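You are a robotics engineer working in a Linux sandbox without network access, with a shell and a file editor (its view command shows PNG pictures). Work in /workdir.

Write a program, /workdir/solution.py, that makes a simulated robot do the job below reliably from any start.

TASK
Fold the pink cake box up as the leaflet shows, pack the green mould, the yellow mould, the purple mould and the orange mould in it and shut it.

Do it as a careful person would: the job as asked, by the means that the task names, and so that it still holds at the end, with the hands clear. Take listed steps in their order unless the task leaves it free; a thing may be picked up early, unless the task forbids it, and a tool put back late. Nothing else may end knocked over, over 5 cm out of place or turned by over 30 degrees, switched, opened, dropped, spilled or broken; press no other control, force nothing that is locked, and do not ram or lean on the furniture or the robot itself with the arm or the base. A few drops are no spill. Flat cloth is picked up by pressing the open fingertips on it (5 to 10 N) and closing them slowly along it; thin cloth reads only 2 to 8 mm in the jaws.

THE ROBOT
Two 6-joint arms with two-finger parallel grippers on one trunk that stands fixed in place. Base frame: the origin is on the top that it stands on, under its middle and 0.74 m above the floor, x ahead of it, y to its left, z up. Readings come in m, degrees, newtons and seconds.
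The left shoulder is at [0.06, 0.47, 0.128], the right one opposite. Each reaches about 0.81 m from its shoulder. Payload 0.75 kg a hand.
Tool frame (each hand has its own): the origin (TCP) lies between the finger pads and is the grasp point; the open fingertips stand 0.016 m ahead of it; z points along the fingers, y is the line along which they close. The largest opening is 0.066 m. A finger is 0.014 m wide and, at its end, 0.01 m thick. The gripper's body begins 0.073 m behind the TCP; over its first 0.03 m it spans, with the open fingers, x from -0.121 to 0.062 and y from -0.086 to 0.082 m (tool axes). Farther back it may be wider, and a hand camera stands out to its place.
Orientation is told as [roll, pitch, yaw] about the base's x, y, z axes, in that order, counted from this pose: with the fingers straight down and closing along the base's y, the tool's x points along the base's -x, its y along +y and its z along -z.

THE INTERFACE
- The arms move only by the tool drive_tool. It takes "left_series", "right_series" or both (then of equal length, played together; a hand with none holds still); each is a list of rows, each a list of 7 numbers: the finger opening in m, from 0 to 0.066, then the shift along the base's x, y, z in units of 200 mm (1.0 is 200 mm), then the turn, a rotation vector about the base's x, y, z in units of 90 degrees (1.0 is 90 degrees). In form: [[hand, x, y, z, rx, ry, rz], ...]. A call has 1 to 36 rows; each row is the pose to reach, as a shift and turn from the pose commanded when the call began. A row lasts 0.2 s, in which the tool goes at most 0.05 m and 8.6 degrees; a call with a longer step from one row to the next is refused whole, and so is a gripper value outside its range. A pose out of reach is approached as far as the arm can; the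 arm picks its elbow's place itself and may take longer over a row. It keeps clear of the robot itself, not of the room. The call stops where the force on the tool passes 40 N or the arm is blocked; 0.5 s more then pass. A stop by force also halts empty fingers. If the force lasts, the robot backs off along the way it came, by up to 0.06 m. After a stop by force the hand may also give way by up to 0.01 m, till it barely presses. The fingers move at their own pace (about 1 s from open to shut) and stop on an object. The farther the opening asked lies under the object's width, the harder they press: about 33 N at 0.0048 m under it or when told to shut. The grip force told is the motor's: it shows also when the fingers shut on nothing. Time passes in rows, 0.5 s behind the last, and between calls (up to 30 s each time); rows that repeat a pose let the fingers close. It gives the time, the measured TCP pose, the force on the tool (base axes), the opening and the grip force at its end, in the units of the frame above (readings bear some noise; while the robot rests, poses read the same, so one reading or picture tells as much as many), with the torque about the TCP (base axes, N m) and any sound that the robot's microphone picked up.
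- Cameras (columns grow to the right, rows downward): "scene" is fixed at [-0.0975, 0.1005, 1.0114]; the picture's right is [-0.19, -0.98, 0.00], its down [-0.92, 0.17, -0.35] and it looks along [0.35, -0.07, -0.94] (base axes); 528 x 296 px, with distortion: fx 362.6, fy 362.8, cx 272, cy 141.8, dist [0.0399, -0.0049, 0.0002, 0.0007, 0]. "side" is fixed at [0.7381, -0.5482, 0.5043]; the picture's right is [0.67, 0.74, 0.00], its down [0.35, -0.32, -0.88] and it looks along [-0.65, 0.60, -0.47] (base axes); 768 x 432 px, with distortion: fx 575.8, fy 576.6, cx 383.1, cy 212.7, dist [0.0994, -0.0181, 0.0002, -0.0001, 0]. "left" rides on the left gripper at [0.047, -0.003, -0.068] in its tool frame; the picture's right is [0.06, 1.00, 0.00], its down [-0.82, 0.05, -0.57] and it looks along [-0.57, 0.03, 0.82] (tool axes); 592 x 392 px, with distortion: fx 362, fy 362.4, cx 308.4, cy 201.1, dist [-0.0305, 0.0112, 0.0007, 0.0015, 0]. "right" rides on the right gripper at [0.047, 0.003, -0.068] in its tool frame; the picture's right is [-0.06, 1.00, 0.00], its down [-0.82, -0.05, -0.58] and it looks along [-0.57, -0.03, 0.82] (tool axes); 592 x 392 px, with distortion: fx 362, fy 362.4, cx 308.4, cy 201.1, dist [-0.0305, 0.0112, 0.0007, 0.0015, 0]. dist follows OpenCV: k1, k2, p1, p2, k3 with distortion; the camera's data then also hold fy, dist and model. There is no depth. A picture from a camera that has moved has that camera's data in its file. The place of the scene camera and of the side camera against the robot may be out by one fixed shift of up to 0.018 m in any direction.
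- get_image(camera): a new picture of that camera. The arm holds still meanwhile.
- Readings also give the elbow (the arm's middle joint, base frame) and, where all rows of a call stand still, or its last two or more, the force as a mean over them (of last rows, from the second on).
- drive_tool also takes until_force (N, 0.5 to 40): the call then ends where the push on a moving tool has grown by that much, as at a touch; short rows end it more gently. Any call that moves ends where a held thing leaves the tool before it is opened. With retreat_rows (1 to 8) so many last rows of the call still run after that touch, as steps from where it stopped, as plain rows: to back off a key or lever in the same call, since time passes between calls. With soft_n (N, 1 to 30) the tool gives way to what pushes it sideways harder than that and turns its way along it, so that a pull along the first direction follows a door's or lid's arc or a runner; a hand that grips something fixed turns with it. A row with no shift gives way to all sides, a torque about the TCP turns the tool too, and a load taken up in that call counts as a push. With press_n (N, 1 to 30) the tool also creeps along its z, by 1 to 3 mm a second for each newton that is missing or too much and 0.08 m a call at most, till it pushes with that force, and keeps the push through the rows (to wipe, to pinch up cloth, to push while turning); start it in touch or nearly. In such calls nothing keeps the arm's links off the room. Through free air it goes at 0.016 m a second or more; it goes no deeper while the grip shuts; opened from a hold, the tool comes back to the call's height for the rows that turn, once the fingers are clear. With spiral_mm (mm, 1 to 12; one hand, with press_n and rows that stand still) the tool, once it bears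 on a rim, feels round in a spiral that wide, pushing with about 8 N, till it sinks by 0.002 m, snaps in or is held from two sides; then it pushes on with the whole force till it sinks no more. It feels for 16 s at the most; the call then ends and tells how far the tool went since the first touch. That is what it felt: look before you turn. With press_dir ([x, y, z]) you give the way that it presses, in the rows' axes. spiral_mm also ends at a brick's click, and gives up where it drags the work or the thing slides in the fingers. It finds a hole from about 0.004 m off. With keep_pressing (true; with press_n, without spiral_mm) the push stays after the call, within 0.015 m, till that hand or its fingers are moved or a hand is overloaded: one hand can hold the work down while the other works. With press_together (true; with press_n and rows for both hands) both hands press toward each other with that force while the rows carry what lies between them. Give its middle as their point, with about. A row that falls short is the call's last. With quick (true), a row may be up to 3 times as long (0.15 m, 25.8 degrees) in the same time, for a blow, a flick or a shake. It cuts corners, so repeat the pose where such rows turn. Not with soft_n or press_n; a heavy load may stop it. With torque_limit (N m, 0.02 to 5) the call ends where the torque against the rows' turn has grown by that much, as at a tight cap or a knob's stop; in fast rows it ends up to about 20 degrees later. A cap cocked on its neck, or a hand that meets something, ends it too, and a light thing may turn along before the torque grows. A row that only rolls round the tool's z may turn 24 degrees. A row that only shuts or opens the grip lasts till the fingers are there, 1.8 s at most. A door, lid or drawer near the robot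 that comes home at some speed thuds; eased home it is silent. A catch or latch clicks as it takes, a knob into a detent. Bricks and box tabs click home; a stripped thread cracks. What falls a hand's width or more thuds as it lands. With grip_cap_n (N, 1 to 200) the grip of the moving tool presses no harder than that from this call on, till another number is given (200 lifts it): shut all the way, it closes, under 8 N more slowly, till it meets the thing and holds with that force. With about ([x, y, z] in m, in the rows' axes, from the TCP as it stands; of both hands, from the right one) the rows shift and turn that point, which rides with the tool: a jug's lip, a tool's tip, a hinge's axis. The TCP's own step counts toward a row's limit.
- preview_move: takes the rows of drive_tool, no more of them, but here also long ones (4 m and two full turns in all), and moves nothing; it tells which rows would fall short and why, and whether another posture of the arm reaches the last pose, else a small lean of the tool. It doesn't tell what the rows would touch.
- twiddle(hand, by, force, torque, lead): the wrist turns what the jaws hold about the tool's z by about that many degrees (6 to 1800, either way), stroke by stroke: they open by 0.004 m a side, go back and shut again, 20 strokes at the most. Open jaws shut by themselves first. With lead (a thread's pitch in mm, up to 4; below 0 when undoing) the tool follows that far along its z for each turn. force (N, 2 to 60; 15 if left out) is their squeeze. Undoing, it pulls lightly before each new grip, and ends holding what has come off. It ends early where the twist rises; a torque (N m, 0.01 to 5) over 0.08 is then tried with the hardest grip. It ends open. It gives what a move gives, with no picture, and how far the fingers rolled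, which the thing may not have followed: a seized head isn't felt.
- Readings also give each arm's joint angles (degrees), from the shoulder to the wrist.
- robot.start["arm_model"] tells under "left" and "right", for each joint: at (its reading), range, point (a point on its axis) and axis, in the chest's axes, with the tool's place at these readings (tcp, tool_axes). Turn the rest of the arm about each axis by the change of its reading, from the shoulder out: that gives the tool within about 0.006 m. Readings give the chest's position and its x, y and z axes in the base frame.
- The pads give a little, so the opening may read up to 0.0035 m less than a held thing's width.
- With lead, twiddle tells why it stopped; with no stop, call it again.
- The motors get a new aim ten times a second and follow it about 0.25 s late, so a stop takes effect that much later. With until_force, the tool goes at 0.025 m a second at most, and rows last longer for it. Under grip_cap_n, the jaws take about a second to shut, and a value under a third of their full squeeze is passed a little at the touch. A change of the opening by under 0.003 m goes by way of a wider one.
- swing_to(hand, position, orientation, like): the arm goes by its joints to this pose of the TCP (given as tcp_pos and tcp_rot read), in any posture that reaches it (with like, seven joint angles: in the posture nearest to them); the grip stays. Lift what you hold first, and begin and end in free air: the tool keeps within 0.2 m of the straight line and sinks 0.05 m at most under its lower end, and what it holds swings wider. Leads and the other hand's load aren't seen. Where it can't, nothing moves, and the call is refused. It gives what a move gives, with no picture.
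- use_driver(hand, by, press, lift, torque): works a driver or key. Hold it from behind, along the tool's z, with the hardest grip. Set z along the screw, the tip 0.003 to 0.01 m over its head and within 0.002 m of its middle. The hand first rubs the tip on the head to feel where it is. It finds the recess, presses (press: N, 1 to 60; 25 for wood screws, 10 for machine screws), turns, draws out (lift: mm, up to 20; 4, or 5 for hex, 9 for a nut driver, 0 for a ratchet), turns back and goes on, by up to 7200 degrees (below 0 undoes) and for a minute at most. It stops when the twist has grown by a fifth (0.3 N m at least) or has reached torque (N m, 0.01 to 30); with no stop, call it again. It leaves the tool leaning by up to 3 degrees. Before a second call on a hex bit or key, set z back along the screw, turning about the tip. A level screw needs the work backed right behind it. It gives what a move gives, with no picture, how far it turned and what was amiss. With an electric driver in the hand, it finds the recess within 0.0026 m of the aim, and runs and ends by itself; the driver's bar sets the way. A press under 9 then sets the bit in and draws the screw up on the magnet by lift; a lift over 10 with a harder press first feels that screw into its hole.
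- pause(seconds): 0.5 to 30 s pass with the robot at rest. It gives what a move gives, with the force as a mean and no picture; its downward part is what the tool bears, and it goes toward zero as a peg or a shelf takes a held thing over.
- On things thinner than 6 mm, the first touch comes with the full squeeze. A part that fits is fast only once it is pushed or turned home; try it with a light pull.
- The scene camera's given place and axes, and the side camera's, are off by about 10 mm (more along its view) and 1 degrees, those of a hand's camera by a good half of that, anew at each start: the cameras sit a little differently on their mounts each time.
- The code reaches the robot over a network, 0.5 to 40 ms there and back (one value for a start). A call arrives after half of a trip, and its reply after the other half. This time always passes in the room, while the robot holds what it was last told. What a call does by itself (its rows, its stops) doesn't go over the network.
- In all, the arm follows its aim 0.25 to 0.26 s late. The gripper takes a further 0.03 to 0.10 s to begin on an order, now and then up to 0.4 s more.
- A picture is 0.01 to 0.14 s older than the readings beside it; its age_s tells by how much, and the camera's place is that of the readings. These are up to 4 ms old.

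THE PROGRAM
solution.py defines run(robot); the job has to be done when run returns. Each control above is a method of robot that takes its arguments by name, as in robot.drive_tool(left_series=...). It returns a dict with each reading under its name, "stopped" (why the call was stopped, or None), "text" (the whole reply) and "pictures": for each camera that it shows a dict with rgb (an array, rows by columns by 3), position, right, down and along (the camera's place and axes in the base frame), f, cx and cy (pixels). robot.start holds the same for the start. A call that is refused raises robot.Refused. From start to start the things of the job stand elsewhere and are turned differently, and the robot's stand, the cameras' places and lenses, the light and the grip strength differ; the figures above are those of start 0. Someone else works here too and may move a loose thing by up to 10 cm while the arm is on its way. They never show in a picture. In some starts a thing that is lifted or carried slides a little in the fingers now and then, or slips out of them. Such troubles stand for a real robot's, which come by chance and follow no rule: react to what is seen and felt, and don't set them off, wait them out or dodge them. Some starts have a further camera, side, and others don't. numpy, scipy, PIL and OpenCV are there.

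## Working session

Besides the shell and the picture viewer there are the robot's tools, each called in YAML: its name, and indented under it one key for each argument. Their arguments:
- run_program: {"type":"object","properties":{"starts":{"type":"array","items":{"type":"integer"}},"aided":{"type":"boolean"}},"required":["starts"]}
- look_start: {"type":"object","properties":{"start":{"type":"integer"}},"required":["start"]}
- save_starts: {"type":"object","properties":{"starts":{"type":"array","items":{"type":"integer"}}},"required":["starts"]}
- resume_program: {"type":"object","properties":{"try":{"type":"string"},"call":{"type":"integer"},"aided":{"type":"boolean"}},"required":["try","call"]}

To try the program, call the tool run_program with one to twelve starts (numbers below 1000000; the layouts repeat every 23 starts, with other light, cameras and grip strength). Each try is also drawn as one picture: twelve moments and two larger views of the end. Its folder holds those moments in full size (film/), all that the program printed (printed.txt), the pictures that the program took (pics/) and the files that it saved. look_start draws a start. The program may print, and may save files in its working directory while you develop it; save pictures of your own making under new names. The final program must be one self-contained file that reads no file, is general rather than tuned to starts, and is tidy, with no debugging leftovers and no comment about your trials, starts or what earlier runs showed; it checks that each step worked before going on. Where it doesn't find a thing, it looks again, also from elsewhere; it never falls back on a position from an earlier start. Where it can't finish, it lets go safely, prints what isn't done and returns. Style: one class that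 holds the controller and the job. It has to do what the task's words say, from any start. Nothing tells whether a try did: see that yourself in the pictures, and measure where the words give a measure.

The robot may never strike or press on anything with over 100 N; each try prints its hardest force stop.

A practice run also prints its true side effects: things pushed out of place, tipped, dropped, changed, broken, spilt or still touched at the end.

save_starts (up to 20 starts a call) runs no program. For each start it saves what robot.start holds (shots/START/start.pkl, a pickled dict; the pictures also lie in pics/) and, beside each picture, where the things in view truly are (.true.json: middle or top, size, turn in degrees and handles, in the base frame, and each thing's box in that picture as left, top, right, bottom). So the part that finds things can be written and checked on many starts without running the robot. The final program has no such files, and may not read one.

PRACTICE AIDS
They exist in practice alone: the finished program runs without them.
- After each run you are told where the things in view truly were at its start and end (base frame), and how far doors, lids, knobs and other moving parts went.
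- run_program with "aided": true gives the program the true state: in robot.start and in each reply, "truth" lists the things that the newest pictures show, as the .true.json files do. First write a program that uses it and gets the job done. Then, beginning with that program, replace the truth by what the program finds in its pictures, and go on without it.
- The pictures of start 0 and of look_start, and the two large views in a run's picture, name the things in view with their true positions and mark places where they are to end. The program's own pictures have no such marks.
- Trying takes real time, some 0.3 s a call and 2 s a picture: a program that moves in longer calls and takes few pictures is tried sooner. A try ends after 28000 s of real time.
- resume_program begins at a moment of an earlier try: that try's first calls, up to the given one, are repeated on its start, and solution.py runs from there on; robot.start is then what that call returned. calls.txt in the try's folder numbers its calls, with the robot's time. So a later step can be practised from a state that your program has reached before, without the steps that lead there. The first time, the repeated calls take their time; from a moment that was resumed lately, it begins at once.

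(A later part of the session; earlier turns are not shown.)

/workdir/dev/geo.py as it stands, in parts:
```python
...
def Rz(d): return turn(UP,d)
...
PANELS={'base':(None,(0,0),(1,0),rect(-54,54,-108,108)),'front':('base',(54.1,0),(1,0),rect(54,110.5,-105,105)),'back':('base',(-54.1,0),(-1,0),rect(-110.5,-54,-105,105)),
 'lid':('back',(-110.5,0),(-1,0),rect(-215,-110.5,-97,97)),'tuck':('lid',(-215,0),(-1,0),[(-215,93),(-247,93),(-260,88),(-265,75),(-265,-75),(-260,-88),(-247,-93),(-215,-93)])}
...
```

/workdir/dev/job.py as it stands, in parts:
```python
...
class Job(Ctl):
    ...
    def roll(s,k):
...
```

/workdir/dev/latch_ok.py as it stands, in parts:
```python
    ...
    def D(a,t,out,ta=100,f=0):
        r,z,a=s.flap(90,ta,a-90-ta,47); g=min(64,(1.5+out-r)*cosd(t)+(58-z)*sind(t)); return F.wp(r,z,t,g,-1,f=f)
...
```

```bash
cd /workdir/dev; cat job.py; echo ------; cat latch_ok.py
```

```text
L,R='left','right'; SG={1:'+',-1:'-'}; HAND={1:L,-1:R}; HOME=np.array([.255,-.155,0]); WORK=np.array([.24,-.07,0])
def span(a,b,step): return np.linspace(a,b,2+int(abs(b-a)/step))[1:]
class Job(Ctl):
    def need(s,n,a):
        if not DRY and s.ang[n]<a: raise SystemExit(n+' failed')
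    def guess(s,**a):
        s.ang.update({k.replace('P','+').replace('M','-'):v for k,v in a.items()})
    def drag(s,c,yaw,N=5):
        y0=np.degrees(np.arctan2(s.B[1,0],s.B[0,0])); c0=s.c; W={}
        for k,h in sorted(HAND.items()):
            P=np.array([-.015,k*.13,.005]); R0=tilt(90*k,15,90*k)
            ps=[(c0+t*(c-c0)+Rz(y0+t*(yaw-y0))@P,Rz((y0+t*(yaw-y0))/2)@R0) for t in np.linspace(0,1,7)]
            W[h]=[(ps[0][0]+[0,0,.015],ps[0][1],0),(*ps[0],0),(*ps[0],0,[0,0,-N])]+[(p,Q,0,.4*N*unit(p-o[0])-N*UP) for (p,Q),o in zip(ps[1:],ps)]+[(*ps[-1],0),(ps[-1][0]+[0,0,.02],ps[-1][1],0)]
            s.chk('drag',h,W[h]); s.travel(h,W[h][0])
        s.go(**{h:W[h][1:3] for h in W},v=.04); s.say('down',L,R)
        n=max(len(s.track(h,W[h][3:-2],.05,30)) for h in W); T={h:s.track(h,W[h][3:-2],.05,30) for h in W}
        s.play(T); s.say('dragged',L,R); s.go(**{h:W[h][-2:] for h in W},v=.05)
        if DRY: s.c=c; s.B=Rz(yaw)
    def back_ear(s,k,N=8,top=160):
        h=HAND[k]; o=OTHER[h]; F=s.HG(-78,105*k,(0,k),side=k)
        def P(a,n=0,dz=0):
            if a<90: return F.wp(49*cosd(a)+10+1.5*sind(a),np.clip(49*sind(a)-dz,1,36.5),0,0,f=-n*F.d(min(a,45)))
            return F.wp(35*cosd(a)+1.5*sind(a)+10,1.5+35*sind(a)-1.5*cosd(a),0,0)
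        s.travel(h,F.wp(63,60,0,0)); s.hold(o,*((-82,-62,0,33,270) if k>0 else (-82,60,90,25,180)))
        over=[P(a,5*(a<55),9) for a in span(10,top,8)]
        s.chk('ear',h,over,but=list(PANELS))
        s.do(h,[F.wp(66,8,0,0)]); s.do(h,[F.wp(66,-3,0,0)],v=.03); s.say('ear down',h); F.H[2]=0 if DRY else s.pose(h)[0][2]
        s.do(h,[F.wp(66,.3,0,0),F.wp(56,.3,0,0)],v=.03); s.say('ear at',h)
        if not DRY: F.H+=F.u*((s.pose(h)[0]-F.pt(59,0))@F.u); print(F.H-s.W(-78,105*k,0))
        over=[P(a,5*(a<55),9) for a in span(10,top,8)]
        s.do(h,[F.wp(59,1,0,0,f=-N*F.u)],v=.03); s.say('ear in',h)
        s.do(h,[P(a,N) for a in span(0,36,12)],v=.08); s.say('ear up',h)
        s.do(h,[P(36),F.wp(64,20,0,0),F.wp(64,2.5,0,0),F.wp(58,2.5,0,0)],v=.06); s.say('again',h)
        s.do(h,over,v=.06); s.wait(2); s.say('ear over',h)
        s.do(h,[P(a,0,9) for a in span(top,65,15)]+[F.wp(45,70,0,0)],v=.1); s.unhold(o); s.say('ear free'); s.need('bear'+SG[k],70)
        if DRY: s.ang['bear'+SG[k]]=88
    def front_wall(s,top=138,wait=20):
        E=s.HG(-80,105,(0,1),side=1); F=s.HG(54.1,-25,(1,0),side=-1); r=40; lift=np.array([0,0,.055])
        s.travel(R,F.wp(72,25,-48,66,1))
        way=[E.wp(0,65,0,36),E.wp(0,25,0,36)]; s.chk('handle',L,way); s.travel(L,way[0]); s.do(L,way[1:]); s.do(L,[E.wp(0,25,0,0)],hold=2)
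        p,Q=s.aim(L); s.do(L,[(p+lift,Q,0)]); s.pic('scene'); s.say('lifted',L)
        way=[F.wp(70,12,-48,66,1),F.wp(33,12,-48,66,1)]; s.chk('scoop',R,way+[F.on(r,a,3) for a in span(45,top,10)],but=list(PANELS),other=False)
        s.do(R,way); s.say('under',R)
        s.do(L,[(p+[0,0,.004],Q,0)]); s.back(L,.05,.03); s.say('let go',R)
        s.hold(L,38,45,110,30,0,P=16); s.say('held',L,R); F=s.HG(54.1,-25,(1,0),side=-1)
        def lower(a,g): b=max(a,42); return F.wp(56.5*cosd(a)+1.5*sind(a)-20*cosd(b),1.5+56.5*sind(a)-1.5*cosd(a)-20*sind(b),b-90,g,1)
        s.do(R,[lower(*w) for w in((32,50),(40,36),(46,22),(52,12))],v=.05); s.say('swept',R)
        s.do(R,[F.on(r,52,3,shut=True)],hold=2); s.say('pinched',R); s.need('front',30)
        s.unhold(L); s.travel(L,(s.W(0,230,110),s.B@tilt(90,0,90),0)); mark(s,'pinched')
    def overbend(s,top=149,wait=12):
        F=s.HG(54.1,-25,(1,0),side=-1); r=40
        s.do(R,[F.on(r,a,3,shut=True,f=3) for a in span(52,top,10)]); s.wait(wait); s.say('top',R)
        s.do(R,[F.on(r,a,3,shut=True,f=2) for a in span(top,90,10)]); s.back(R,.04,.03); s.say('90',R); s.guess(front=90) if DRY else 0
    def grab_front(s,h,P=8):
        k=SIDE[h]; F=s.HG(54.1,50*k,(1,0),side=-k,lean=-20*k); way=[F.on(75,90,30),F.on(38,90,30)]
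        s.chk('grab',h,way); s.travel(h,way[0]); s.do(h,way[1:]); s.do(h,[F.on(38,90,0)]); s.do(h,[F.on(38,90,0,f=P)],hold=1); s.say('grabbed',h)
    def front_ear(s,k,top=158):
        h=HAND[k]; Q=s.B@DOWN
        def P(e,rho=32,out=0):
            n=1.5+out+8*abs(cosd(e))+10*abs(sind(e)); return (s.W(54.1-rho*sind(e)+n*cosd(e),k*(105+rho*cosd(e)+n*sind(e)),28),Q,0)
        a=P(-10,out=10); way=[(a[0]+[0,0,.045],Q,0),a]+[P(e) for e in span(0,top,12)]
        s.chk('front ear',h,way); s.travel(h,way[0]); s.do(h,way[1:],v=.07); s.wait(3); s.say('ear over',h)
        s.do(h,[P(e) for e in span(top,70,20)]+[(P(70)[0]+[0,0,.045],Q,0)],v=.1); s.say('ear free',h)
        if DRY: s.ang['fear'+SG[k]]=88
    def flap(s,th,ta,ia,d,off=1.5):
        """point on the outer face of the inner wall, d from its crease, and that wall's direction"""
        a=th+ta+ia; e=lambda x:np.array([cosd(x),sind(x)])
        return (*([0,1.5]+56.1*e(th)+6.8*e(th+ta)+d*e(a)+off*e(a-90)),a)
    def flap_up(s,k):
        h=HAND[k]; o=OTHER[h]; F=s.HG(0,108.2*k,(0,k),side=k)
        def P(th,ta):
            r,z,a=s.flap(th,ta,ta,28); t=np.clip(a-105,-50,-10); return F.wp(r+10*cosd(t),z+10*sind(t),t,0)
        way=[F.wp(135,22,-50,0),F.wp(96,22,-50,0)]; push=[P(a,.35*a) for a in span(20,90,10)]+[P(90,45)]
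        s.chk('flap',h,way+push,but=list(PANELS)); s.travel(h,F.wp(140,30,-50,0))
        p,Q=s.aim(o); f=s.F[o]; s.do(o,[(p,Q,0),(p+[0,0,.055],Q,0)]); s.say('lifted',o)
        s.do(h,way); s.do(o,[(p,Q,0),(p,Q,0,f*1.5)]); s.say('under',h,o)
        s.do(h,push,v=.06); s.say('pushed',h,o)
        s.do(h,[F.wp(20,85,-10,0),F.wp(65,90,-10,0),F.wp(70,125,-10,0)],v=.12); s.do(o,[(p,Q,0,f)]); s.say('free',h)
        if DRY: s.ang.update({'outer'+SG[k]:45,'top'+SG[k]:20,'inner'+SG[k]:20})
    def back_wall(s):
        F=s.HG(-54.1,-105,(-1,0)); Q=s.B@tilt(180,50,0); p=F.pt(24,29); swing=arc(p,Q,F.pt(0,1.5),F.ax,93)
        way=[(p-Q[:,2]*.04,Q,.03),(p,Q,.03)]; s.chk('swing',R,way+swing,angs=[{'back':a} for a in(0,0,*span(0,95,10))],but=['bear-'],other=False)
        s.travel(R,way[0]); s.hold(L,-12,45,60,25,0,P=16); s.do(R,way[1:]); s.do(R,[(p,Q,0)],hold=2); s.say('ear',R)
        for i in(0,2,4,6): s.do(R,swing[i:i+2]); s.say('swing',R)
        s.do(R,[(*w,s.B@[3,0,-5]) for w in swing[8:]]+[(*swing[-1],-6*UP)]); s.say('90',R); s.wait(8)
        d=WORK-s.c; (p,Q),(p2,Q2)=s.aim(R),s.aim(L); f=2*unit(d)
        s.go(right=[(p,Q,0,-4*UP)],left=[(p2,Q2,0,-5*UP)]); s.go(right=[(p+d,Q,0,f-4*UP)],left=[(p2+d,Q2,0,f-5*UP)]); s.do(R,[(p+d,Q,0,-8*UP)]); s.say('shifted',R)
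        if DRY: s.ang['back']=90; s.c=WORK
        s.unhold(L); s.say('held',R)
    def roll(s,k):
        h=HAND[k]; F=s.HG(6,108.2*k,(0,k),side=k,lean=10*k)
        def P(th,ta):
            r,z,a=s.flap(th,ta,ta,28); return F.wp(r+10,z,0,64,-1)
        def D(b,d,out):
            r,z,a=s.flap(90,90,b,d); g=min(64,1.5+out-r); return F.wp(r,z,0,g,-1)
        a=F.wp(92,72,0,64,-1); push=[a]+[P(a,.35*a) for a in(70,80,90)]+[P(90,40),F.wp(-40,63,0,64,-1)]
        down=[D(0,38,18),D(15,38,10),D(30,38,2),D(45,38,0),D(60,38,0),D(75,38,0),D(90,38,0)]
        s.chk('roll',h,push+down,but=[n+SG[k] for n in('outer','top','inner')]); s.travel(h,(a[0]+[0,0,.05],*a[1:]))
        s.do(h,push[:3],v=.06); s.say("mid",h); s.do(h,push[3:],v=.06); s.say("over",h)
        s.do(h,down[:3],v=.03); s.say('30',h); s.do(h,down[3:5],v=.03); s.say('60',h); s.do(h,down[5:],v=.03); s.say('90',h)
        s.do(h,[(None,None,0)],hold=3); s.say('squeezed',h); mark(s,'squeezed')
        s.do(h,[(None,None,.03)]); s.say('opened',h); s.back(h,.07,.03); s.say('away',h)
------
def run(robot):
    s=begin(robot,'044','over'); s.quiet=('fear-','bear-','bear+','lid','fear+')
    G=s.HG(54.1,-50,(1,0)); p,Q=s.aim(R); s.do(R,[(*arc(p,Q,G.pt(0,1.5),G.ax,-3.5)[-1],-8*UP)],hold=2); s.pic('scene'); s.say('eased front'); mark(s,'over')
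    k=1; h=L; F=s.HG(0,108.2*k,(0,k),side=k,lean=0)
    def D(a,t,out,ta=100,f=0):
        r,z,a=s.flap(90,ta,a-90-ta,47); g=min(64,(1.5+out-r)*cosd(t)+(58-z)*sind(t)); return F.wp(r,z,t,g,-1,f=f)
    down=[D(190,0,14,f=1),D(205,0,8,f=2),D(220,3,3,f=2),D(235,6,0,f=2)]
    for w in down: s.do(h,[w],v=.03); s.say('down',h)
    s.wait(8); s.say('held',h); mark(s,'held')
    for w in(D(245,10,0,85),D(255,11,0,72)): s.do(h,[w],v=.03); s.say('down',h)
    mark(s,'down'); w=D(270,11,0,70); s.do(h,[(*w[:2],0)],hold=3); s.say('squeezed',h); mark(s,'squeezed')
    g=s.r['left_finger_gap']-.003; p=s.pose(h)[0]; Q=w[1]
    s.do(h,[(p,Q,g,-3*UP)],hold=1); s.say('ease',h)
    for i in range(3):
        s.do(h,[(p,Q,g+x*.0031,-3*UP) for x in np.linspace(i,i+1,9)[1:]]); s.say('ease',h)
    mark(s,'eased'); s.do(L,[(p,Q,.04)]); s.say('open'); s.do(L,[(p+[0,0,.06],Q,.04)]); s.pic('left'); s.say('away'); mark(s,'roll')
```

View /workdir/runs/050_start11/film.png

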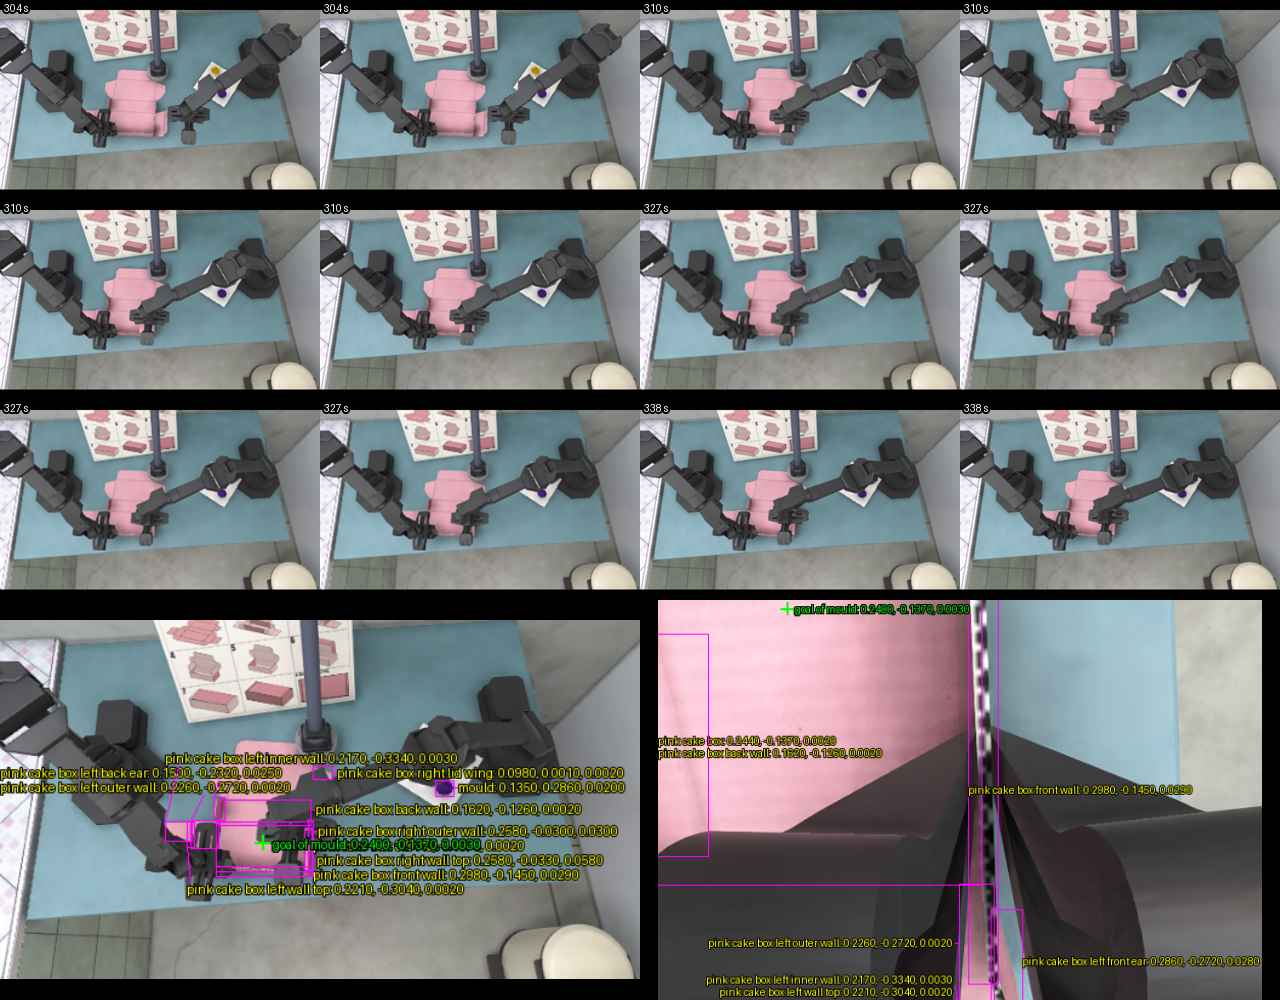

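```bash
cd /workdir/dev; cat dry.py mk.sh vis.py edge.py fitk.py exp1.py tedge.py; sed -n '/^def run/,$p' ../runs/044_start11/solution.py; ls ../start0 ../start0/pics
```

```text
"""kinematic dry run of solution.py: perfect robot, constant truth"""
import sys,pickle,json,runpy,numpy as np
from kin import Kin,R2rpy,rpy2R,rv,logR,J6
class Robot:
    class Refused(Exception): pass
    def __init__(s,n=11,angles={}):
        d=pickle.load(open(f'/workdir/shots/{n}/start.pkl','rb')); s.start=d; s.t=0; s.n=0
        tr=json.load(open(f'/workdir/shots/{n}/pics/000_scene.true.json')); tr=tr if isinstance(tr,list) else tr['things']
        b=[t for t in tr if t['name']=='pink cake box']
        d['truth']=b+[dict(name='pink cake box '+k,now=v) for k,v in angles.items()]+[t for t in tr if t['name']=='mould']
        s.K={h:Kin(d,h) for h in('left','right')}; s.q={h:s.K[h].q0.copy() for h in s.K}; s.g={h:.066 for h in s.K}; s.c={h:s.K[h].fk(s.q[h]) for h in s.K}
    def reply(s):
        r=dict(s.start); r.pop('truth'); r['time']=round(s.t,1); r['stopped']=None; s.n+=1
        for h in s.K:
            p,R=s.K[h].fk(s.q[h]); r[h+'_tcp_pos']=p; r[h+'_tcp_rot']=R2rpy(R); r[h+'_joint angles']=np.insert(np.degrees(s.q[h]),2,0).tolist(); r[h+'_finger_gap']=s.g[h]
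        return r
    def swing_to(s,hand,position,orientation,like):
        s.q[hand],e=s.K[hand].ik(np.array(position),rpy2R(orientation),np.radians(np.array(like)[J6])); s.c[hand]=(np.array(position),rpy2R(orientation)); s.t+=2.5; return s.reply()
    def drive_tool(s,**k):
        for h in s.K:
            p0,R0_=s.c[h]; a=np.zeros(7)
            for row in k.get(h+'_series',[]):
                row=np.array(row); p=p0+row[1:4]*.2; R=rv(row[4:]*np.pi/2)@R0_
                if np.linalg.norm(p-s.c[h][0])>.05*(3 if k.get("quick") else 1) or np.degrees(np.linalg.norm(logR(R@s.c[h][1].T)))>8.6*(3 if k.get("quick") else 1): print('!! REFUSED step',h,s.t)
                s.q[h],e=s.K[h].ik(p,R,s.q[h]); s.c[h]=(p,R); s.g[h]=row[0]
        s.t+=.5+.2*len(k.get('left_series') or k['right_series']); return s.reply()
    def get_image(s,camera): return {'pictures':{camera:s.start['pictures'][camera]}}
    def pause(s,seconds): s.t+=seconds; return s.reply()
if __name__=='__main__':
    A={}
    A.update(eval(sys.argv[1]) if len(sys.argv)>1 else {})
    rb=Robot(11,A); runpy.run_path('/workdir/solution.py')['run'](rb); print(rb.t,rb.n)
cat geo.py core.py "$@" | sed '/^if __name__/,/^    print(tilt/d' > ../solution.py
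from kin import *
def camR(pic): return Rot.from_matrix(np.c_[pic['right'],pic['down'],pic['along']]).as_matrix()
def proj(pic,P,R=None,t=None):
    R=camR(pic) if R is None else R; t=np.asarray(pic['position']) if t is None else t
    X=(np.asarray(P)-t)@R; z=np.maximum(X[...,2],1e-4); x=X[...,0]/z; y=X[...,1]/z
    k1,k2,p1,p2,k3=pic['dist']; r=np.minimum(x*x+y*y,2.5); f=1+k1*r+k2*r*r+k3*r**3
    return np.stack([pic['f']*(x*f+2*p1*x*y+p2*(r+2*x*x))+pic['cx'],pic['fy']*(y*f+p1*(r+2*y*y)+2*p2*x*y)+pic['cy']],-1)
PIV={'back wall':(-.0541,0),'front wall':(.0541,0),'left back ear':(-.0826,-.105),'right back ear':(-.0826,.105),'left front ear':(.0826,-.105),'right front ear':(.0826,.105),
'left inner wall':(0,-.1711),'right inner wall':(0,.1711),'left outer wall':(0,-.1082),'right outer wall':(0,.1082),'left wall top':(0,-.1643),'right wall top':(0,.1643)}
def truepose(truths):
    A=[];B=[]
    for tr in truths:
        for t in tr:
            n=t['name'][14:]
            if n in PIV: A.append(PIV[n]);B.append(t['pivot'][:2])
            if t['name']=='pink cake box': A.append((0,0));B.append(t['centre'][:2])
    U=np.unique(np.c_[A,B],axis=0);A=U[:,:2];B=U[:,2:]
    a=A-A.mean(0);b=B-B.mean(0); th=np.arctan2((a[:,0]*b[:,1]-a[:,1]*b[:,0]).sum(),(a*b).sum())
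    R=Rz(np.degrees(th)); return np.r_[B.mean(0)-R[:2,:2]@A.mean(0),0],R
def rect(pic,c,B,R=None,t=None,res=0.0005,z=0.003,xr=(-.28,.13),yr=(-.25,.25)):
    X,Y=np.meshgrid(np.arange(*xr,res),np.arange(*yr,res),indexing='ij')
    P=np.stack([X,Y,np.full_like(X,z)],-1)@B.T+c
    uv=proj(pic,P,R,t).astype(np.float32)
    return cv2.remap(pic['rgb'],uv[...,0],uv[...,1],cv2.INTER_CUBIC)
from vis import *
from scipy.ndimage import map_coordinates
half=[(100.5,0),(103.5,7.3),(110.5,10.5),(110.5,105),(108.3,105)]
mid=[(107,130),(93,154),(61.5,154),(57.7,150.5),(57.7,105),(54,105),(55.6,112),(55.6,164.5),(51.5,164.5),(49,226.5),(39,226.5),(37.5,229.3),(19.5,229.3),(18,226.5)]
half+=mid+[(-x,y) for x,y in mid[::-1]]
half+=[(-108.3,105),(-110.5,105),(-110.5,97),(-113,97),(-113.7,104),(-117,112),(-123,119.5),(-136,130),(-157,143),(-191,143),(-209,97.5),(-215,97.5),(-215,93),(-247,93),(-256,90.5),(-262.5,84),(-265,75),(-265,0)]
half=np.array(half)/1000; OUT=np.r_[half,half[-2:0:-1]*[1,-1]]
def samples(poly,step=.003,minlen=.008):
    P=[];N=[];I=[]
    for i,(a,b) in enumerate(zip(poly,np.roll(poly,-1,0))):
        L=np.linalg.norm(b-a)
        if L<minlen: continue
        d=(b-a)/L
        for s in np.arange(.002,L-.0015,step): P.append(a+d*s);N.append([d[1],-d[0]]);I.append(i)
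    return np.array(P),np.array(N),np.array(I)
SP,SN,SI=samples(OUT)
for sx in(1,-1):
    for sy in(1,-1):
        a,b,c=samples(np.array([(17,99),(17,103.7),(40,103.7),(40,99)])/1000,.002,.004)
        SP=np.r_[SP,a*[sx,sy]];SN=np.r_[SN,b*[sx,sy]];SI=np.r_[SI,c+1000]
def pinkness(rgb):
    f=rgb.astype(np.float32); return cv2.GaussianBlur(f[...,0]-f[...,1],(0,0),.6)
def dark(rgb): return cv2.dilate((cv2.morphologyEx((rgb.max(-1)<85).astype(np.uint8),cv2.MORPH_OPEN,np.ones((11,11)))),np.ones((11,11)))>0
def find(f,m,uv,n,w):
    s=np.arange(-w-2,w+2.01,.5); G=uv[:,None]+n[:,None]*s[None,:,None]
    v=map_coordinates(f,[G[...,1],G[...,0]],order=1,cval=np.nan); bad=map_coordinates(m.astype(np.float32),[G[...,1],G[...,0]],order=1,cval=1)>0
    g=v[:,:-4]-v[:,4:]; g[np.isnan(g)|bad[:,2:-2]]=0; g*=np.exp(-.5*(s[2:-2]/(1.5*w))**2)
    k=np.clip(g.argmax(1),1,g.shape[1]-2); i=np.arange(len(k)); a,b,c=g[i,k-1],g[i,k],g[i,k+1]
    off=s[2:-2][k]+.25*(a-c)/np.minimum(a-2*b+c,-1e-6)
    return off,(b>14)&(a>0)&(c>0)&(np.abs(off)<w)
def refine(pic,c,B,R,t,ws=(14,8,5,3,3),prior=(.05,.02)):
    f=pinkness(pic['rgb']);m=dark(pic['rgb']);P=np.c_[SP,np.full(len(SP),.003)]@B.T+c;N=np.c_[SN,np.zeros(len(SN))]@B.T
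    for w in ws:
        uv=proj(pic,P,R,t); T=np.cross([0,0,1],N); tg=proj(pic,P+T*1e-3,R,t)-uv; n=np.c_[tg[:,1],-tg[:,0]]; n/=np.linalg.norm(n,axis=1)[:,None]+1e-9
        n*=np.sign(((proj(pic,P+N*1e-3,R,t)-uv)*n).sum(1))[:,None]
        off,ok=find(f,m,uv,n,w); ok&=((P-t)@R[:,2]>.02); tgt=(uv+n*off[:,None])[ok]; n=n[ok]
        if ok.sum()<20: return R,t,9,0,None,None
        for it in range(6):
            fun=lambda x:((proj(pic,P[ok],rv(x[:3])@R,t+x[3:])-tgt)*n).sum(1)
            r=fun(np.zeros(6)); J=np.stack([(fun(e*1e-5)-r)/1e-5 for e in np.eye(6)],1)
            W=1/(1+(r/max(.4,w/4*.7**it))**2); H=J.T@(J*W[:,None])
            x=-np.linalg.solve(H+np.diag([1/.01**2]*3+[1/.003**2]*3)*(1 if w>3 else .01),J.T@(W*r)); R=rv(x[:3])@R;t=t+x[3:]
    return R,t,np.median(np.abs(r)),ok.sum(),H,(ok,r)
if __name__=='__main__':
    old=pickle.load(open('al.pkl','rb'));k=0;out=[];res={}
    for run in('006_start9','006_start11'):
        d=pickle.load(open(f'../runs/{run}/log.pkl','rb')); L=d['log']; c,B=truepose([l['truth'] for l in L])
        for i,l in enumerate(L):
            x=old[k][2];k+=1;p=l['pic']
            R,t,e,n,H,rr=refine(p,c,B,rv(x[:3])@camR(p),p['position']+x[3:],ws=(8,5,3,3,3))
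            out.append(dict(run=run,h=l['h'],R=R,t=t,e=e,n=n,H=H,r=l['r'],Rc=camR(p),tc=p['position'],cmd=(l['p'],l['R'])))
            if rr:
                for s,v in zip(SI[rr[0]],rr[1]): res.setdefault(s,[]).append(v)
    pickle.dump(out,open('poses.pkl','wb'))
    np.set_printoptions(precision=1,suppress=True,linewidth=200)
    for o in out[::4]:
        h=o['h'];r=o['r'];Rt=rpy2R(r[h+'_tcp_rot']);pt=np.array(r[h+'_tcp_pos'])
        dR=o['R']@o['Rc'].T; tip=o['t']+dR@(pt-o['tc'])
        print(h[0],o['n'],'%.2f'%o['e'],'rot',np.degrees(logR(dR)),'tool',np.degrees(Rt.T@logR(dR)),'tcp',(tip-pt)*1e3,'sag',(pt-o['cmd'][0])*1e3,np.array(r[h+'_joint angles'])[J6].round(0))
    print({int(k):round(float(np.median(v)),1) for k,v in sorted(res.items()) if abs(np.median(v))>.25})
from edge import *
from scipy.optimize import least_squares
np.set_printoptions(precision=2,suppress=True,linewidth=200)
out=pickle.load(open('poses.pkl','rb'))
def grav(K,q):
    p,R,P,A=K.fk(q,True)
    ms=[(1,.79,P[1]+.74*(P[2]-P[1])),(2,.32,P[2]+.53*(P[3]-P[2])),(3,.41,.5*(P[3]+P[4])),(4,.115,P[4]+.047*R[:,2]),(5,.6,p+R@[-.028,0,-.095])]
    return np.array([sum(A[j]@np.cross(c-P[j],[0,0,-9.81*m]) for k,m,c in ms if k>=j) for j in range(6)])
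for run in('006_start9','006_start11'):
  st=pickle.load(open(f'../runs/{run}/log.pkl','rb'))['start']
  for h in('right','left'):
    K=Kin(st,h); O=[o for o in out if o['run']==run and o['h']==h and o['n']>120 and o['e']<.45]
    rows=[]
    for o in O:
        r=o['r'];q=np.radians(np.array(r[h+'_joint angles'])[J6]); p,R,P,A=K.fk(q,True); tau=grav(K,q)
        y=np.r_[logR(o['R']@o['Rc'].T),o['t']-o['tc']]
        Jq=np.r_[A.T,np.cross(A,o['tc']-P).T]; Jc=np.block([[R,np.zeros((3,3))],[np.zeros((3,3)),R]])
        C=np.linalg.inv(o['H'])*1.0**2+np.diag([.002**2]*3+[.0005**2]*3); W=np.linalg.cholesky(np.linalg.inv(C)).T
        qc,_=K.ik(*o['cmd'],q)
        rows.append((y,Jq,Jc,tau,W,q,qc,p-np.array(r[h+'_tcp_pos']),o['tc']-p))
    print(run,h,len(O),'fk err mm',np.abs([r[7] for r in rows]).max(0)*1e3)
    for name in('off','off+flex','off+flex+lash','off+flex+lash+cyc'):
        Ms=[];sg=[]
        for y,Jq,Jc,tau,W,q,qc,_,_ in rows:
            M=[Jq,Jc];sg=[.03]*6+[.02]*3+[.008]*3
            if 'flex' in name: M.append(Jq*tau); sg+=[.03]*6
            if 'lash' in name: M.append(Jq*np.tanh(tau/.03)); sg+=[.01]*6
            if 'cyc' in name: M+=[Jq*np.sin(q),Jq*np.cos(q)]; sg+=[.01]*12
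            Ms.append(np.hstack(M))
        A=np.vstack([r[4]@M for r,M in zip(rows,Ms)]+[np.diag(1/np.array(sg))]); b=np.r_[np.concatenate([r[4]@r[0] for r in rows]),np.zeros(len(sg))]
        x=np.linalg.lstsq(A,b,rcond=None)[0]; E=np.array([r[0]-M@x for r,M in zip(rows,Ms)])
        Et=np.array([e[3:]+np.cross(e[:3],-r[8]) for e,r in zip(E,rows)])
        print(' ',name,'chi %.2f'%np.sqrt(np.mean((A@x-b)**2)),'rot',np.degrees(E[:,:3].std(0)),'tcp',Et.std(0)*1e3)
        if name in('off+flex',): print('     off',np.degrees(x[:6]),'cam',np.degrees(x[6:9]),x[9:12]*1e3,'rest',np.degrees(x[12:]))
    D=np.degrees([r[5]-r[6] for r in rows]); T=np.array([r[3] for r in rows])
    print('   q-qc mean',D.mean(0),'std',D.std(0),'tau mean',T.mean(0),'slope',np.array([np.polyfit(T[:,j],D[:,j],1)[0] for j in range(1,6)]))
def run(robot):
    st=robot.start; K={h:Kin(st,h) for h in('left','right')}
    b=[t for t in st['truth'] if t['name']=='pink cake box'][0]
    c=np.array(b['centre']); B=Rz(b['yaw']-90)
    rng=np.random.default_rng(1); log=[]
    camp=np.array([0.047,0,-0.068]); look=np.array([-0.57,0,0.82])
    for h,sg in(('right',-1),('left',1)):
        n=0
        while n<24:
            tgt=c+B@np.array([rng.uniform(-.1,.03),sg*rng.uniform(-0.02,.13),0])
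            yaw=rng.uniform(-180,180); tilt=rng.uniform(0,35); az=rng.uniform(-180,180)
            d=Rz(az)@np.array([np.sin(np.radians(tilt)),0,-np.cos(np.radians(tilt))])
            R=frame(d,y=Rz(yaw)@[0,1,0])@rv([0,np.radians(35-10),0])
            dist=rng.uniform(.2,.36)
            p=tgt-d*dist-R@camp
            if p[2]<0.1 or p[0]<0.13: continue
            w=p-0.2*R[:,2]
            if w[0]<0.13: continue
            q,e=K[h].best(p,R)
            if e>1e-3 or abs(q[3])>1.5 or q[2]<0.25: continue
            like=np.insert(np.degrees(q),2,0).tolist()
            try: r=robot.swing_to(hand=h,position=p.tolist(),orientation=R2rpy(R).tolist(),like=like)
            except robot.Refused as ex: print('ref',ex); continue
            g=robot.get_image(camera=h)
            log.append(dict(h=h,p=p,R=R,q=q,r={k:v for k,v in r.items() if k not in('pictures',)},pic=g['pictures'][h],truth=g['truth'])); n+=1
        robot.swing_to(hand=h,position=[0.33,0.45*sg,0.25],orientation=[0,0,0])
    g=robot.get_image(camera='scene')
    pickle.dump(dict(log=log,start=st,scene=g),open('log.pkl','wb'))
from edge import *
import json
tiles=[]
for n in range(23):
    d=pickle.load(open(f'/workdir/shots/{n}/start.pkl','rb')); p=d['pictures']['scene']
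    tr=json.load(open(f'/workdir/shots/{n}/pics/000_scene.true.json')); tr=tr if isinstance(tr,list) else tr['things']
    im=rect(p,np.zeros(3),np.eye(3),res=.004,z=0,xr=(-.3,.62),yr=(-.6,.6)); f=im.astype(float)
    blue=(f[...,2]-f[...,0]>.2*f[...,2])&(f[...,1]-f[...,0]>.15*f[...,1])&(f[...,2]>70)
    P=[]
    for j in range(40,230):
        i=np.nonzero(blue[:,j])[0]
        if len(i): P.append((-.6+j*.004,-.3+i.max()*.004+.002))
    P=np.array(P); best=max(((np.abs(P[:,1]-a-np.tan(np.radians(b))*P[:,0])<.004).sum(),a,b) for a in np.arange(.25,.55,.002) for b in np.arange(-25,25,.5))
    b=[t for t in tr if t['name']=='pink cake box'][0]; w=[t for t in tr if 'board' in t['name']]
    print(n,best[0],'x(0)=%.3f slope %.1f x(-.15)=%.3f'%(best[1],best[2],best[1]-.15*np.tan(np.radians(best[2]))),b['centre'][:2],b['yaw']-90,w and (w[0]['centre'][:2],w[0]['yaw']%90), np.round(p['position'],2))
    tiles.append(im[::-1,::-1])
tiles.append(tiles[0]*0)
cv2.imwrite('../tmp/v.png',np.vstack([np.hstack(tiles[i:i+6]) for i in range(0,24,6)])[...,::-1])
def run(robot):
    s=begin(robot,'037','flap'); s.pic('scene')
    F=s.HG(54.1,-50,(1,0),side=1,lean=20); s.do(R,[F.on(38,88,30)]); s.do(R,[F.on(38,88,0)]); s.do(R,[F.on(38,92,0,f=8)]); s.say('grabbed',R)
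    k=1; h=L; F=s.HG(0,108.2*k,(0,k),side=k,lean=0)
    def P(th,ta):
        r,z,a=s.flap(th,ta,ta,28); return F.wp(r+10,z,0,64,-1)
    def D(b,t,out,f=0):
        r,z,a=s.flap(90,85,b+5,47); g=min(64,(1.5+out-r)*cosd(t)+(58-z)*sind(t)); return F.wp(r,z,t,g,-1,f=f)
    a=F.wp(92,72,0,64,-1); push=[a]+[P(a,.35*a) for a in(70,80,90)]+[P(90,40),F.wp(-35,70,0,64,-1),F.wp(-52,66,0,64,-1)]
    down=[D(0,0,12),D(15,0,10),D(30,4,3),D(45,8,0),D(60,12,0),D(70,12,0)]
    s.chk('roll',h,push+down,but=[n+SG[k] for n in('outer','top','inner')])
    s.travel(h,(a[0]+[0,0,.05],*a[1:])); s.do(h,push,v=.06); s.say('over',h); mark(s,'over')
    for w in down: s.do(h,[w],v=.03); s.say('down',h)
    mark(s,'down'); w=D(90,12,0); s.do(h,[(*w[:2],0)],hold=4); s.say('squeezed',h); mark(s,'squeezed')
    s.do(h,[(*w[:2],0,-10*UP)],hold=3); s.say('down',h); s.do(h,[(*w[:2],0)]); s.do(L,[(None,None,.04)]); s.say('open'); s.back(L,.06,.04); s.pic('left'); s.say('away'); mark(s,'roll')
../start0:
pics

../start0/pics:
000_left.json
000_left.png
000_right.json
000_right.png
000_scene.json
000_scene.png
000_side.json
000_side.png
```

```bash
cd /workdir/dev; cat > lay.py <<'E'
from geo import *
import json
np.set_printoptions(precision=3,suppress=True,linewidth=200)
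from vis import rect as rectify
def things(n):
    out=[]
    for c in('scene','side','left','right'):
        try: tr=json.load(open(f'/workdir/shots/{n}/pics/000_{c}.true.json'))
        except FileNotFoundError: continue
        out+=tr if isinstance(tr,list) else tr['things']
    return out
if __name__=='__main__':
  P=np.vstack([np.array(v[3])[i]+t*(np.roll(v[3],-1,0)[i]-np.array(v[3])[i]) for v in PANELS.values() for i in range(len(v[3])) for t in(0,.25,.5,.75)])/1e3
  for n in range(23):
    tr=things(n); b=[t for t in tr if t['name']=='pink cake box'][0]; w=[t for t in tr if 'board' in t['name']][0]
    d=pickle.load(open(f'/workdir/shots/{n}/start.pkl','rb')); p=d['pictures']['scene']
    im=rectify(p,np.zeros(3),np.eye(3),res=.002,z=0,xr=(.25,.5),yr=(-.55,.55)).astype(float); g=np.median(im[...,2]/im[...,0].clip(1),1); g=g[:-2]-g[2:]; xe=.25+.002*(g.argmax()+1)
    c0=np.array(b['centre'][:2]); y0=b['yaw']-90; Wb=Rz(w['yaw'])[:2,:2]
    def cl(c,y):
        X=c+P@Rz(y)[:2,:2].T; D=np.abs((X-w['centre'][:2])@Wb)-.085
        return np.where(D.max(1)<0,D.max(1),np.linalg.norm(np.maximum(D,0),axis=1)).min(),np.linalg.norm(X-[.06,-.47],axis=1).min(),X[:,0].min(),(c+np.array([[-.015,.13],[-.015,-.13]])@Rz(y)[:2,:2].T)[:,0].max()-xe
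    c1=np.array([xe-.07,-.125]); C=np.array([cl(c0+t*(c1-c0),y0*(1-t)) for t in np.linspace(0,1,21)])
    print(n,'edge %.3f'%xe,c0,'%4.0f'%y0,'board',np.array(w['centre'][:2]),'%2.0f'%(w['yaw']%90),'| board',C[0,0].round(3),C[:,0].min().round(3),C[-1,0].round(3),'foot',C[:,1].min().round(3),'xmin',C[0,2].round(3),C[:,2].min().round(3),'press',C[:,3].max().round(3))
E
python3 lay.py; python3 -c "
from lay import *
for t in things(11):
    if not t['name'].startswith('pink cake box '): print(t)
" | sort -u | head -20
```

```text
{'name': 'mould', 'centre': [0.017, 0.274, 0.02], 'size': [0.043, 0.043, 0.021], 'yaw': -122.0, 'tilt': 0, 'foot_top_z': [0.01, 0.031], 'box': [349, 93, 364, 107]}
{'name': 'mould', 'centre': [0.017, 0.274, 0.02], 'size': [0.043, 0.043, 0.021], 'yaw': -122.0, 'tilt': 0, 'foot_top_z': [0.01, 0.031], 'box': [369, 156, 388, 169]}
{'name': 'mould', 'centre': [0.017, 0.274, 0.02], 'size': [0.043, 0.043, 0.021], 'yaw': -122.0, 'tilt': 0, 'foot_top_z': [0.01, 0.031]}
{'name': 'mould', 'centre': [0.07, 0.339, 0.02], 'size': [0.043, 0.043, 0.021], 'yaw': -129.0, 'tilt': 0, 'foot_top_z': [0.01, 0.031], 'box': [374, 108, 389, 122]}
{'name': 'mould', 'centre': [0.07, 0.339, 0.02], 'size': [0.043, 0.043, 0.021], 'yaw': -129.0, 'tilt': 0, 'foot_top_z': [0.01, 0.031], 'box': [402, 151, 415, 164]}
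{'name': 'mould', 'centre': [0.07, 0.339, 0.02], 'size': [0.043, 0.043, 0.021], 'yaw': -129.0, 'tilt': 0, 'foot_top_z': [0.01, 0.031]}
{'name': 'mould', 'centre': [0.083, 0.221, 0.02], 'size': [0.043, 0.043, 0.021], 'yaw': -108.0, 'tilt': 0, 'foot_top_z': [0.01, 0.031], 'box': [332, 114, 349, 129]}
{'name': 'mould', 'centre': [0.083, 0.221, 0.02], 'size': [0.043, 0.043, 0.021], 'yaw': -108.0, 'tilt': 0, 'foot_top_z': [0.01, 0.031], 'box': [388, 165, 409, 180]}
{'name': 'mould', 'centre': [0.083, 0.221, 0.02], 'size': [0.043, 0.043, 0.021], 'yaw': -108.0, 'tilt': 0, 'foot_top_z': [0.01, 0.031]}
{'name': 'mould', 'centre': [0.135, 0.286, 0.02], 'size': [0.043, 0.043, 0.021], 'yaw': -115.0, 'tilt': 0, 'foot_top_z': [0.01, 0.031], 'box': [359, 130, 374, 145]}
{'name': 'mould', 'centre': [0.135, 0.286, 0.02], 'size': [0.043, 0.043, 0.021], 'yaw': -115.0, 'tilt': 0, 'foot_top_z': [0.01, 0.031], 'box': [422, 160, 442, 173]}
{'name': 'mould', 'centre': [0.135, 0.286, 0.02], 'size': [0.043, 0.043, 0.021], 'yaw': -115.0, 'tilt': 0, 'foot_top_z': [0.01, 0.031]}
{'name': 'pink cake box', 'centre': [0.222, -0.118, 0.002], 'size': [0.216, 0.108, 0.003], 'yaw': 89.0, 'tilt': 0, 'foot_top_z': [0.0, 0.003], 'box': [184, 159, 264, 202]}
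{'name': 'pink cake box', 'centre': [0.222, -0.118, 0.002], 'size': [0.216, 0.108, 0.003], 'yaw': 89.0, 'tilt': 0, 'foot_top_z': [0.0, 0.003], 'box': [347, 228, 449, 303]}
{'name': 'pink cake box', 'centre': [0.222, -0.118, 0.002], 'size': [0.216, 0.108, 0.003], 'yaw': 89.0, 'tilt': 0, 'foot_top_z': [0.0, 0.003]}
{'name': 'small white board', 'centre': [0.076, 0.28, 0.005], 'size': [0.17, 0.17, 0.01], 'yaw': -129.0, 'tilt': 0, 'foot_top_z': [0.0, 0.01], 'box': [319, 85, 399, 160]}
{'name': 'small white board', 'centre': [0.076, 0.28, 0.005], 'size': [0.17, 0.17, 0.01], 'yaw': -129.0, 'tilt': 0, 'foot_top_z': [0.0, 0.01], 'box': [353, 157, 446, 191]}
{'name': 'small white board', 'centre': [0.076, 0.28, 0.005], 'size': [0.17, 0.17, 0.01], 'yaw': -129.0, 'tilt': 0, 'foot_top_z': [0.0, 0.01]}Traceback (most recent call last):
  File "/workdir/dev/lay.py", line 15, in <module>
    tr=things(n); b=[t for t in tr if t['name']=='pink cake box'][0]; w=[t for t in tr if 'board' in t['name']][0]
                                                                        ~~~~~~~~~~~~~~~~~~~~~~~~~~~~~~~~~~~~~~~^^^
IndexError: list index out of range
```

View /workdir/start0/pics/000_side.png

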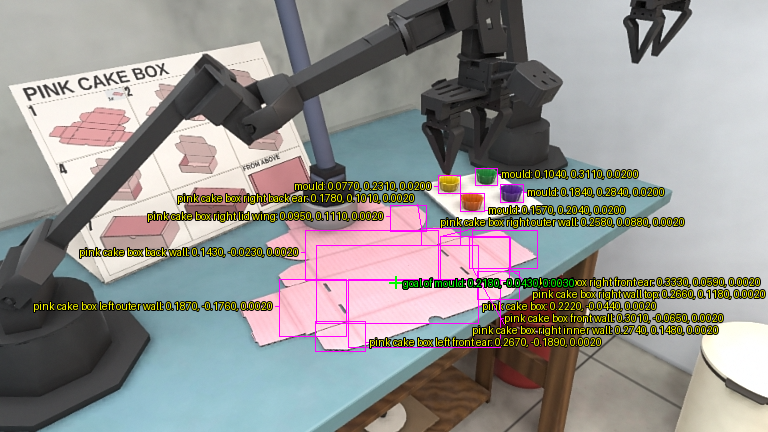

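```bash
cd /workdir/dev; cat > /tmp/a.py <<'E'
import sys; sys.path.insert(0,'/workdir/dev')
from lay import *
tiles=[]
for n in(0,3,11,14,17,20):
    d=pickle.load(open(f'/workdir/shots/{n}/start.pkl','rb')); tiles.append(d['pictures']['scene']['rgb'])
cv2.imwrite('/workdir/tmp/v.png',np.vstack([np.hstack(tiles[i:i+3]) for i in(0,3)])[...,::-1])
for n in range(23):
    print(n,[(t['name'],t['centre'],t['size'],t['yaw'],t['tilt']) for t in things(n) if not t['name'].startswith(('pink cake box','mould','small white'))][:1],np.round(pickle.load(open(f'/workdir/shots/{n}/start.pkl','rb'))['pictures']['scene']['position'],2))
E
python3 /tmp/a.py; sed -i "s/w=\[t for t in tr if 'board' in t\['name'\]\]\[0\]/M=np.unique([t['centre'] for t in tr if t['name']=='mould'],axis=0); w=([t for t in tr if 'board' in t['name']]+[dict(centre=M.mean(0),yaw=np.degrees(np.arctan2(*(M[0]-M.mean(0))[1::-1]))+45)])[0]/" lay.py; python3 lay.py
```

```text
0 [] [-0.1   0.1   1.01]
1 [] [ 0.49 -0.26  1.27]
2 [] [ 0.6  -0.03  1.3 ]
3 [] [ 0.37 -0.08  1.06]
4 [] [ 0.53 -0.05  1.04]
5 [] [0.45 0.21 1.03]
6 [] [0.29 0.19 1.06]
7 [] [ 0.42 -0.25  1.07]
8 [] [ 0.05 -0.05  1.09]
9 [] [0.45 0.14 1.04]
10 [] [0.43 0.   1.04]
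11 [] [ 0.48 -0.    1.01]
12 [] [0.31 0.02 1.1 ]
13 [] [0.38 0.08 1.02]
14 [] [ 0.5  -0.36  1.35]
15 [] [-0.01  0.12  1.03]
16 [] [0.05 0.1  0.98]
17 [] [ 0.32 -0.08  1.03]
18 [] [0.64 0.17 1.36]
19 [] [ 0.46 -0.02  1.05]
20 [] [0.34 0.02 1.08]
21 [] [ 0.57 -0.12  1.39]
22 [] [ 0.34 -0.18  1.04]
0 edge 0.348 [ 0.222 -0.044]  -15 board [0.131 0.258] 71 | board 0.023 0.023 0.066 foot 0.2 xmin -0.053 -0.053 press -0.085
1 edge 0.350 [ 0.217 -0.036]   36 board [0.161 0.286] 42 | board 0.016 -0.003 0.099 foot 0.2 xmin -0.045 -0.045 press -0.069
2 edge 0.354 [ 0.183 -0.108]   27 board [0.176 0.265]  3 | board 0.061 0.061 0.081 foot 0.149 xmin -0.089 -0.089 press -0.085
3 edge 0.366 [ 0.189 -0.058]    9 board [0.141 0.282] 40 | board 0.001 0.001 0.121 foot 0.207 xmin -0.084 -0.084 press -0.085
4 edge 0.352 [ 0.21  -0.105]  -23 board [0.16  0.226] 22 | board 0.022 0.022 0.058 foot 0.167 xmin -0.064 -0.064 press -0.085
5 edge 0.384 [ 0.211 -0.067]  -33 board [0.237 0.303] 82 | board 0.059 0.059 0.106 foot 0.194 xmin -0.055 -0.055 press -0.085
6 edge 0.300 [ 0.188 -0.077]   28 board [0.209 0.276]  3 | board 0.041 0.041 0.088 foot 0.169 xmin -0.083 -0.083 press -0.064
7 edge 0.412 [ 0.22  -0.085]   27 board [0.264 0.373] 45 | board 0.154 0.123 0.154 foot 0.179 xmin -0.052 -0.052 press -0.085
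8 edge 0.314 [ 0.189 -0.118]   -1 board [0.067 0.245] 63 | board 0.045 0.045 0.094 foot 0.148 xmin -0.077 -0.077 press -0.085
9 edge 0.422 [0.29  0.056]   15 board [0.093 0.282] 14 | board -0.002 -0.002 0.16 foot 0.226 xmin 0.015 0.015 press -0.085
10 edge 0.336 [ 0.185 -0.127]  -26 board [0.139 0.293] 72 | board 0.099 0.086 0.088 foot 0.137 xmin -0.087 -0.087 press -0.085
11 edge 0.380 [ 0.222 -0.118]   -1 board [0.076 0.28 ] 51 | board 0.101 0.101 0.146 foot 0.167 xmin -0.044 -0.044 press -0.085
12 edge 0.266 [ 0.156 -0.022]   16 board [0.061 0.298] 83 | board 0.003 0.003 0.102 foot 0.147 xmin -0.119 -0.119 press -0.085
13 edge 0.372 [ 0.189 -0.049]  -23 board [0.207 0.292] 38 | board 0.02 0.02 0.093 foot 0.194 xmin -0.085 -0.085 press -0.085
14 edge 0.358 [ 0.159 -0.149]  -37 board [0.077 0.28 ] 62 | board 0.087 0.087 0.142 foot 0.11 xmin -0.102 -0.102 press -0.085
15 edge 0.362 [ 0.245 -0.081]  -11 board [0.092 0.285] 81 | board 0.086 0.086 0.118 foot 0.198 xmin -0.029 -0.029 press -0.085
16 edge 0.380 [ 0.166 -0.018]  -19 board [0.056 0.278] 62 | board 0.008 0.008 0.147 foot 0.204 xmin -0.109 -0.109 press -0.085
17 edge 0.368 [ 0.242 -0.057]   24 board [0.245 0.279] 82 | board 0.03 0.03 0.082 foot 0.206 xmin -0.031 -0.031 press -0.085
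18 edge 0.416 [0.268 0.026]  -13 board [0.171 0.304] 83 | board 0.012 0.012 0.12 foot 0.223 xmin -0.007 -0.007 press -0.085
19 edge 0.420 [ 0.249 -0.083]   36 board [0.069 0.203] 17 | board 0.012 0.012 0.119 foot 0.166 xmin -0.013 -0.013 press -0.085
20 edge 0.362 [ 0.209 -0.101]   -9 board [0.059 0.204]  8 | board 0.04 0.04 0.092 foot 0.166 xmin -0.064 -0.064 press -0.085
21 edge 0.338 [ 0.194 -0.116]    9 board [0.063 0.228] 49 | board 0.035 0.035 0.09 foot 0.172 xmin -0.079 -0.079 press -0.085
22 edge 0.356 [ 0.195 -0.073]   28 board [0.224 0.276] 32 | board 0.053 0.018 0.07 foot 0.184 xmin -0.076 -0.076 press -0.085
```

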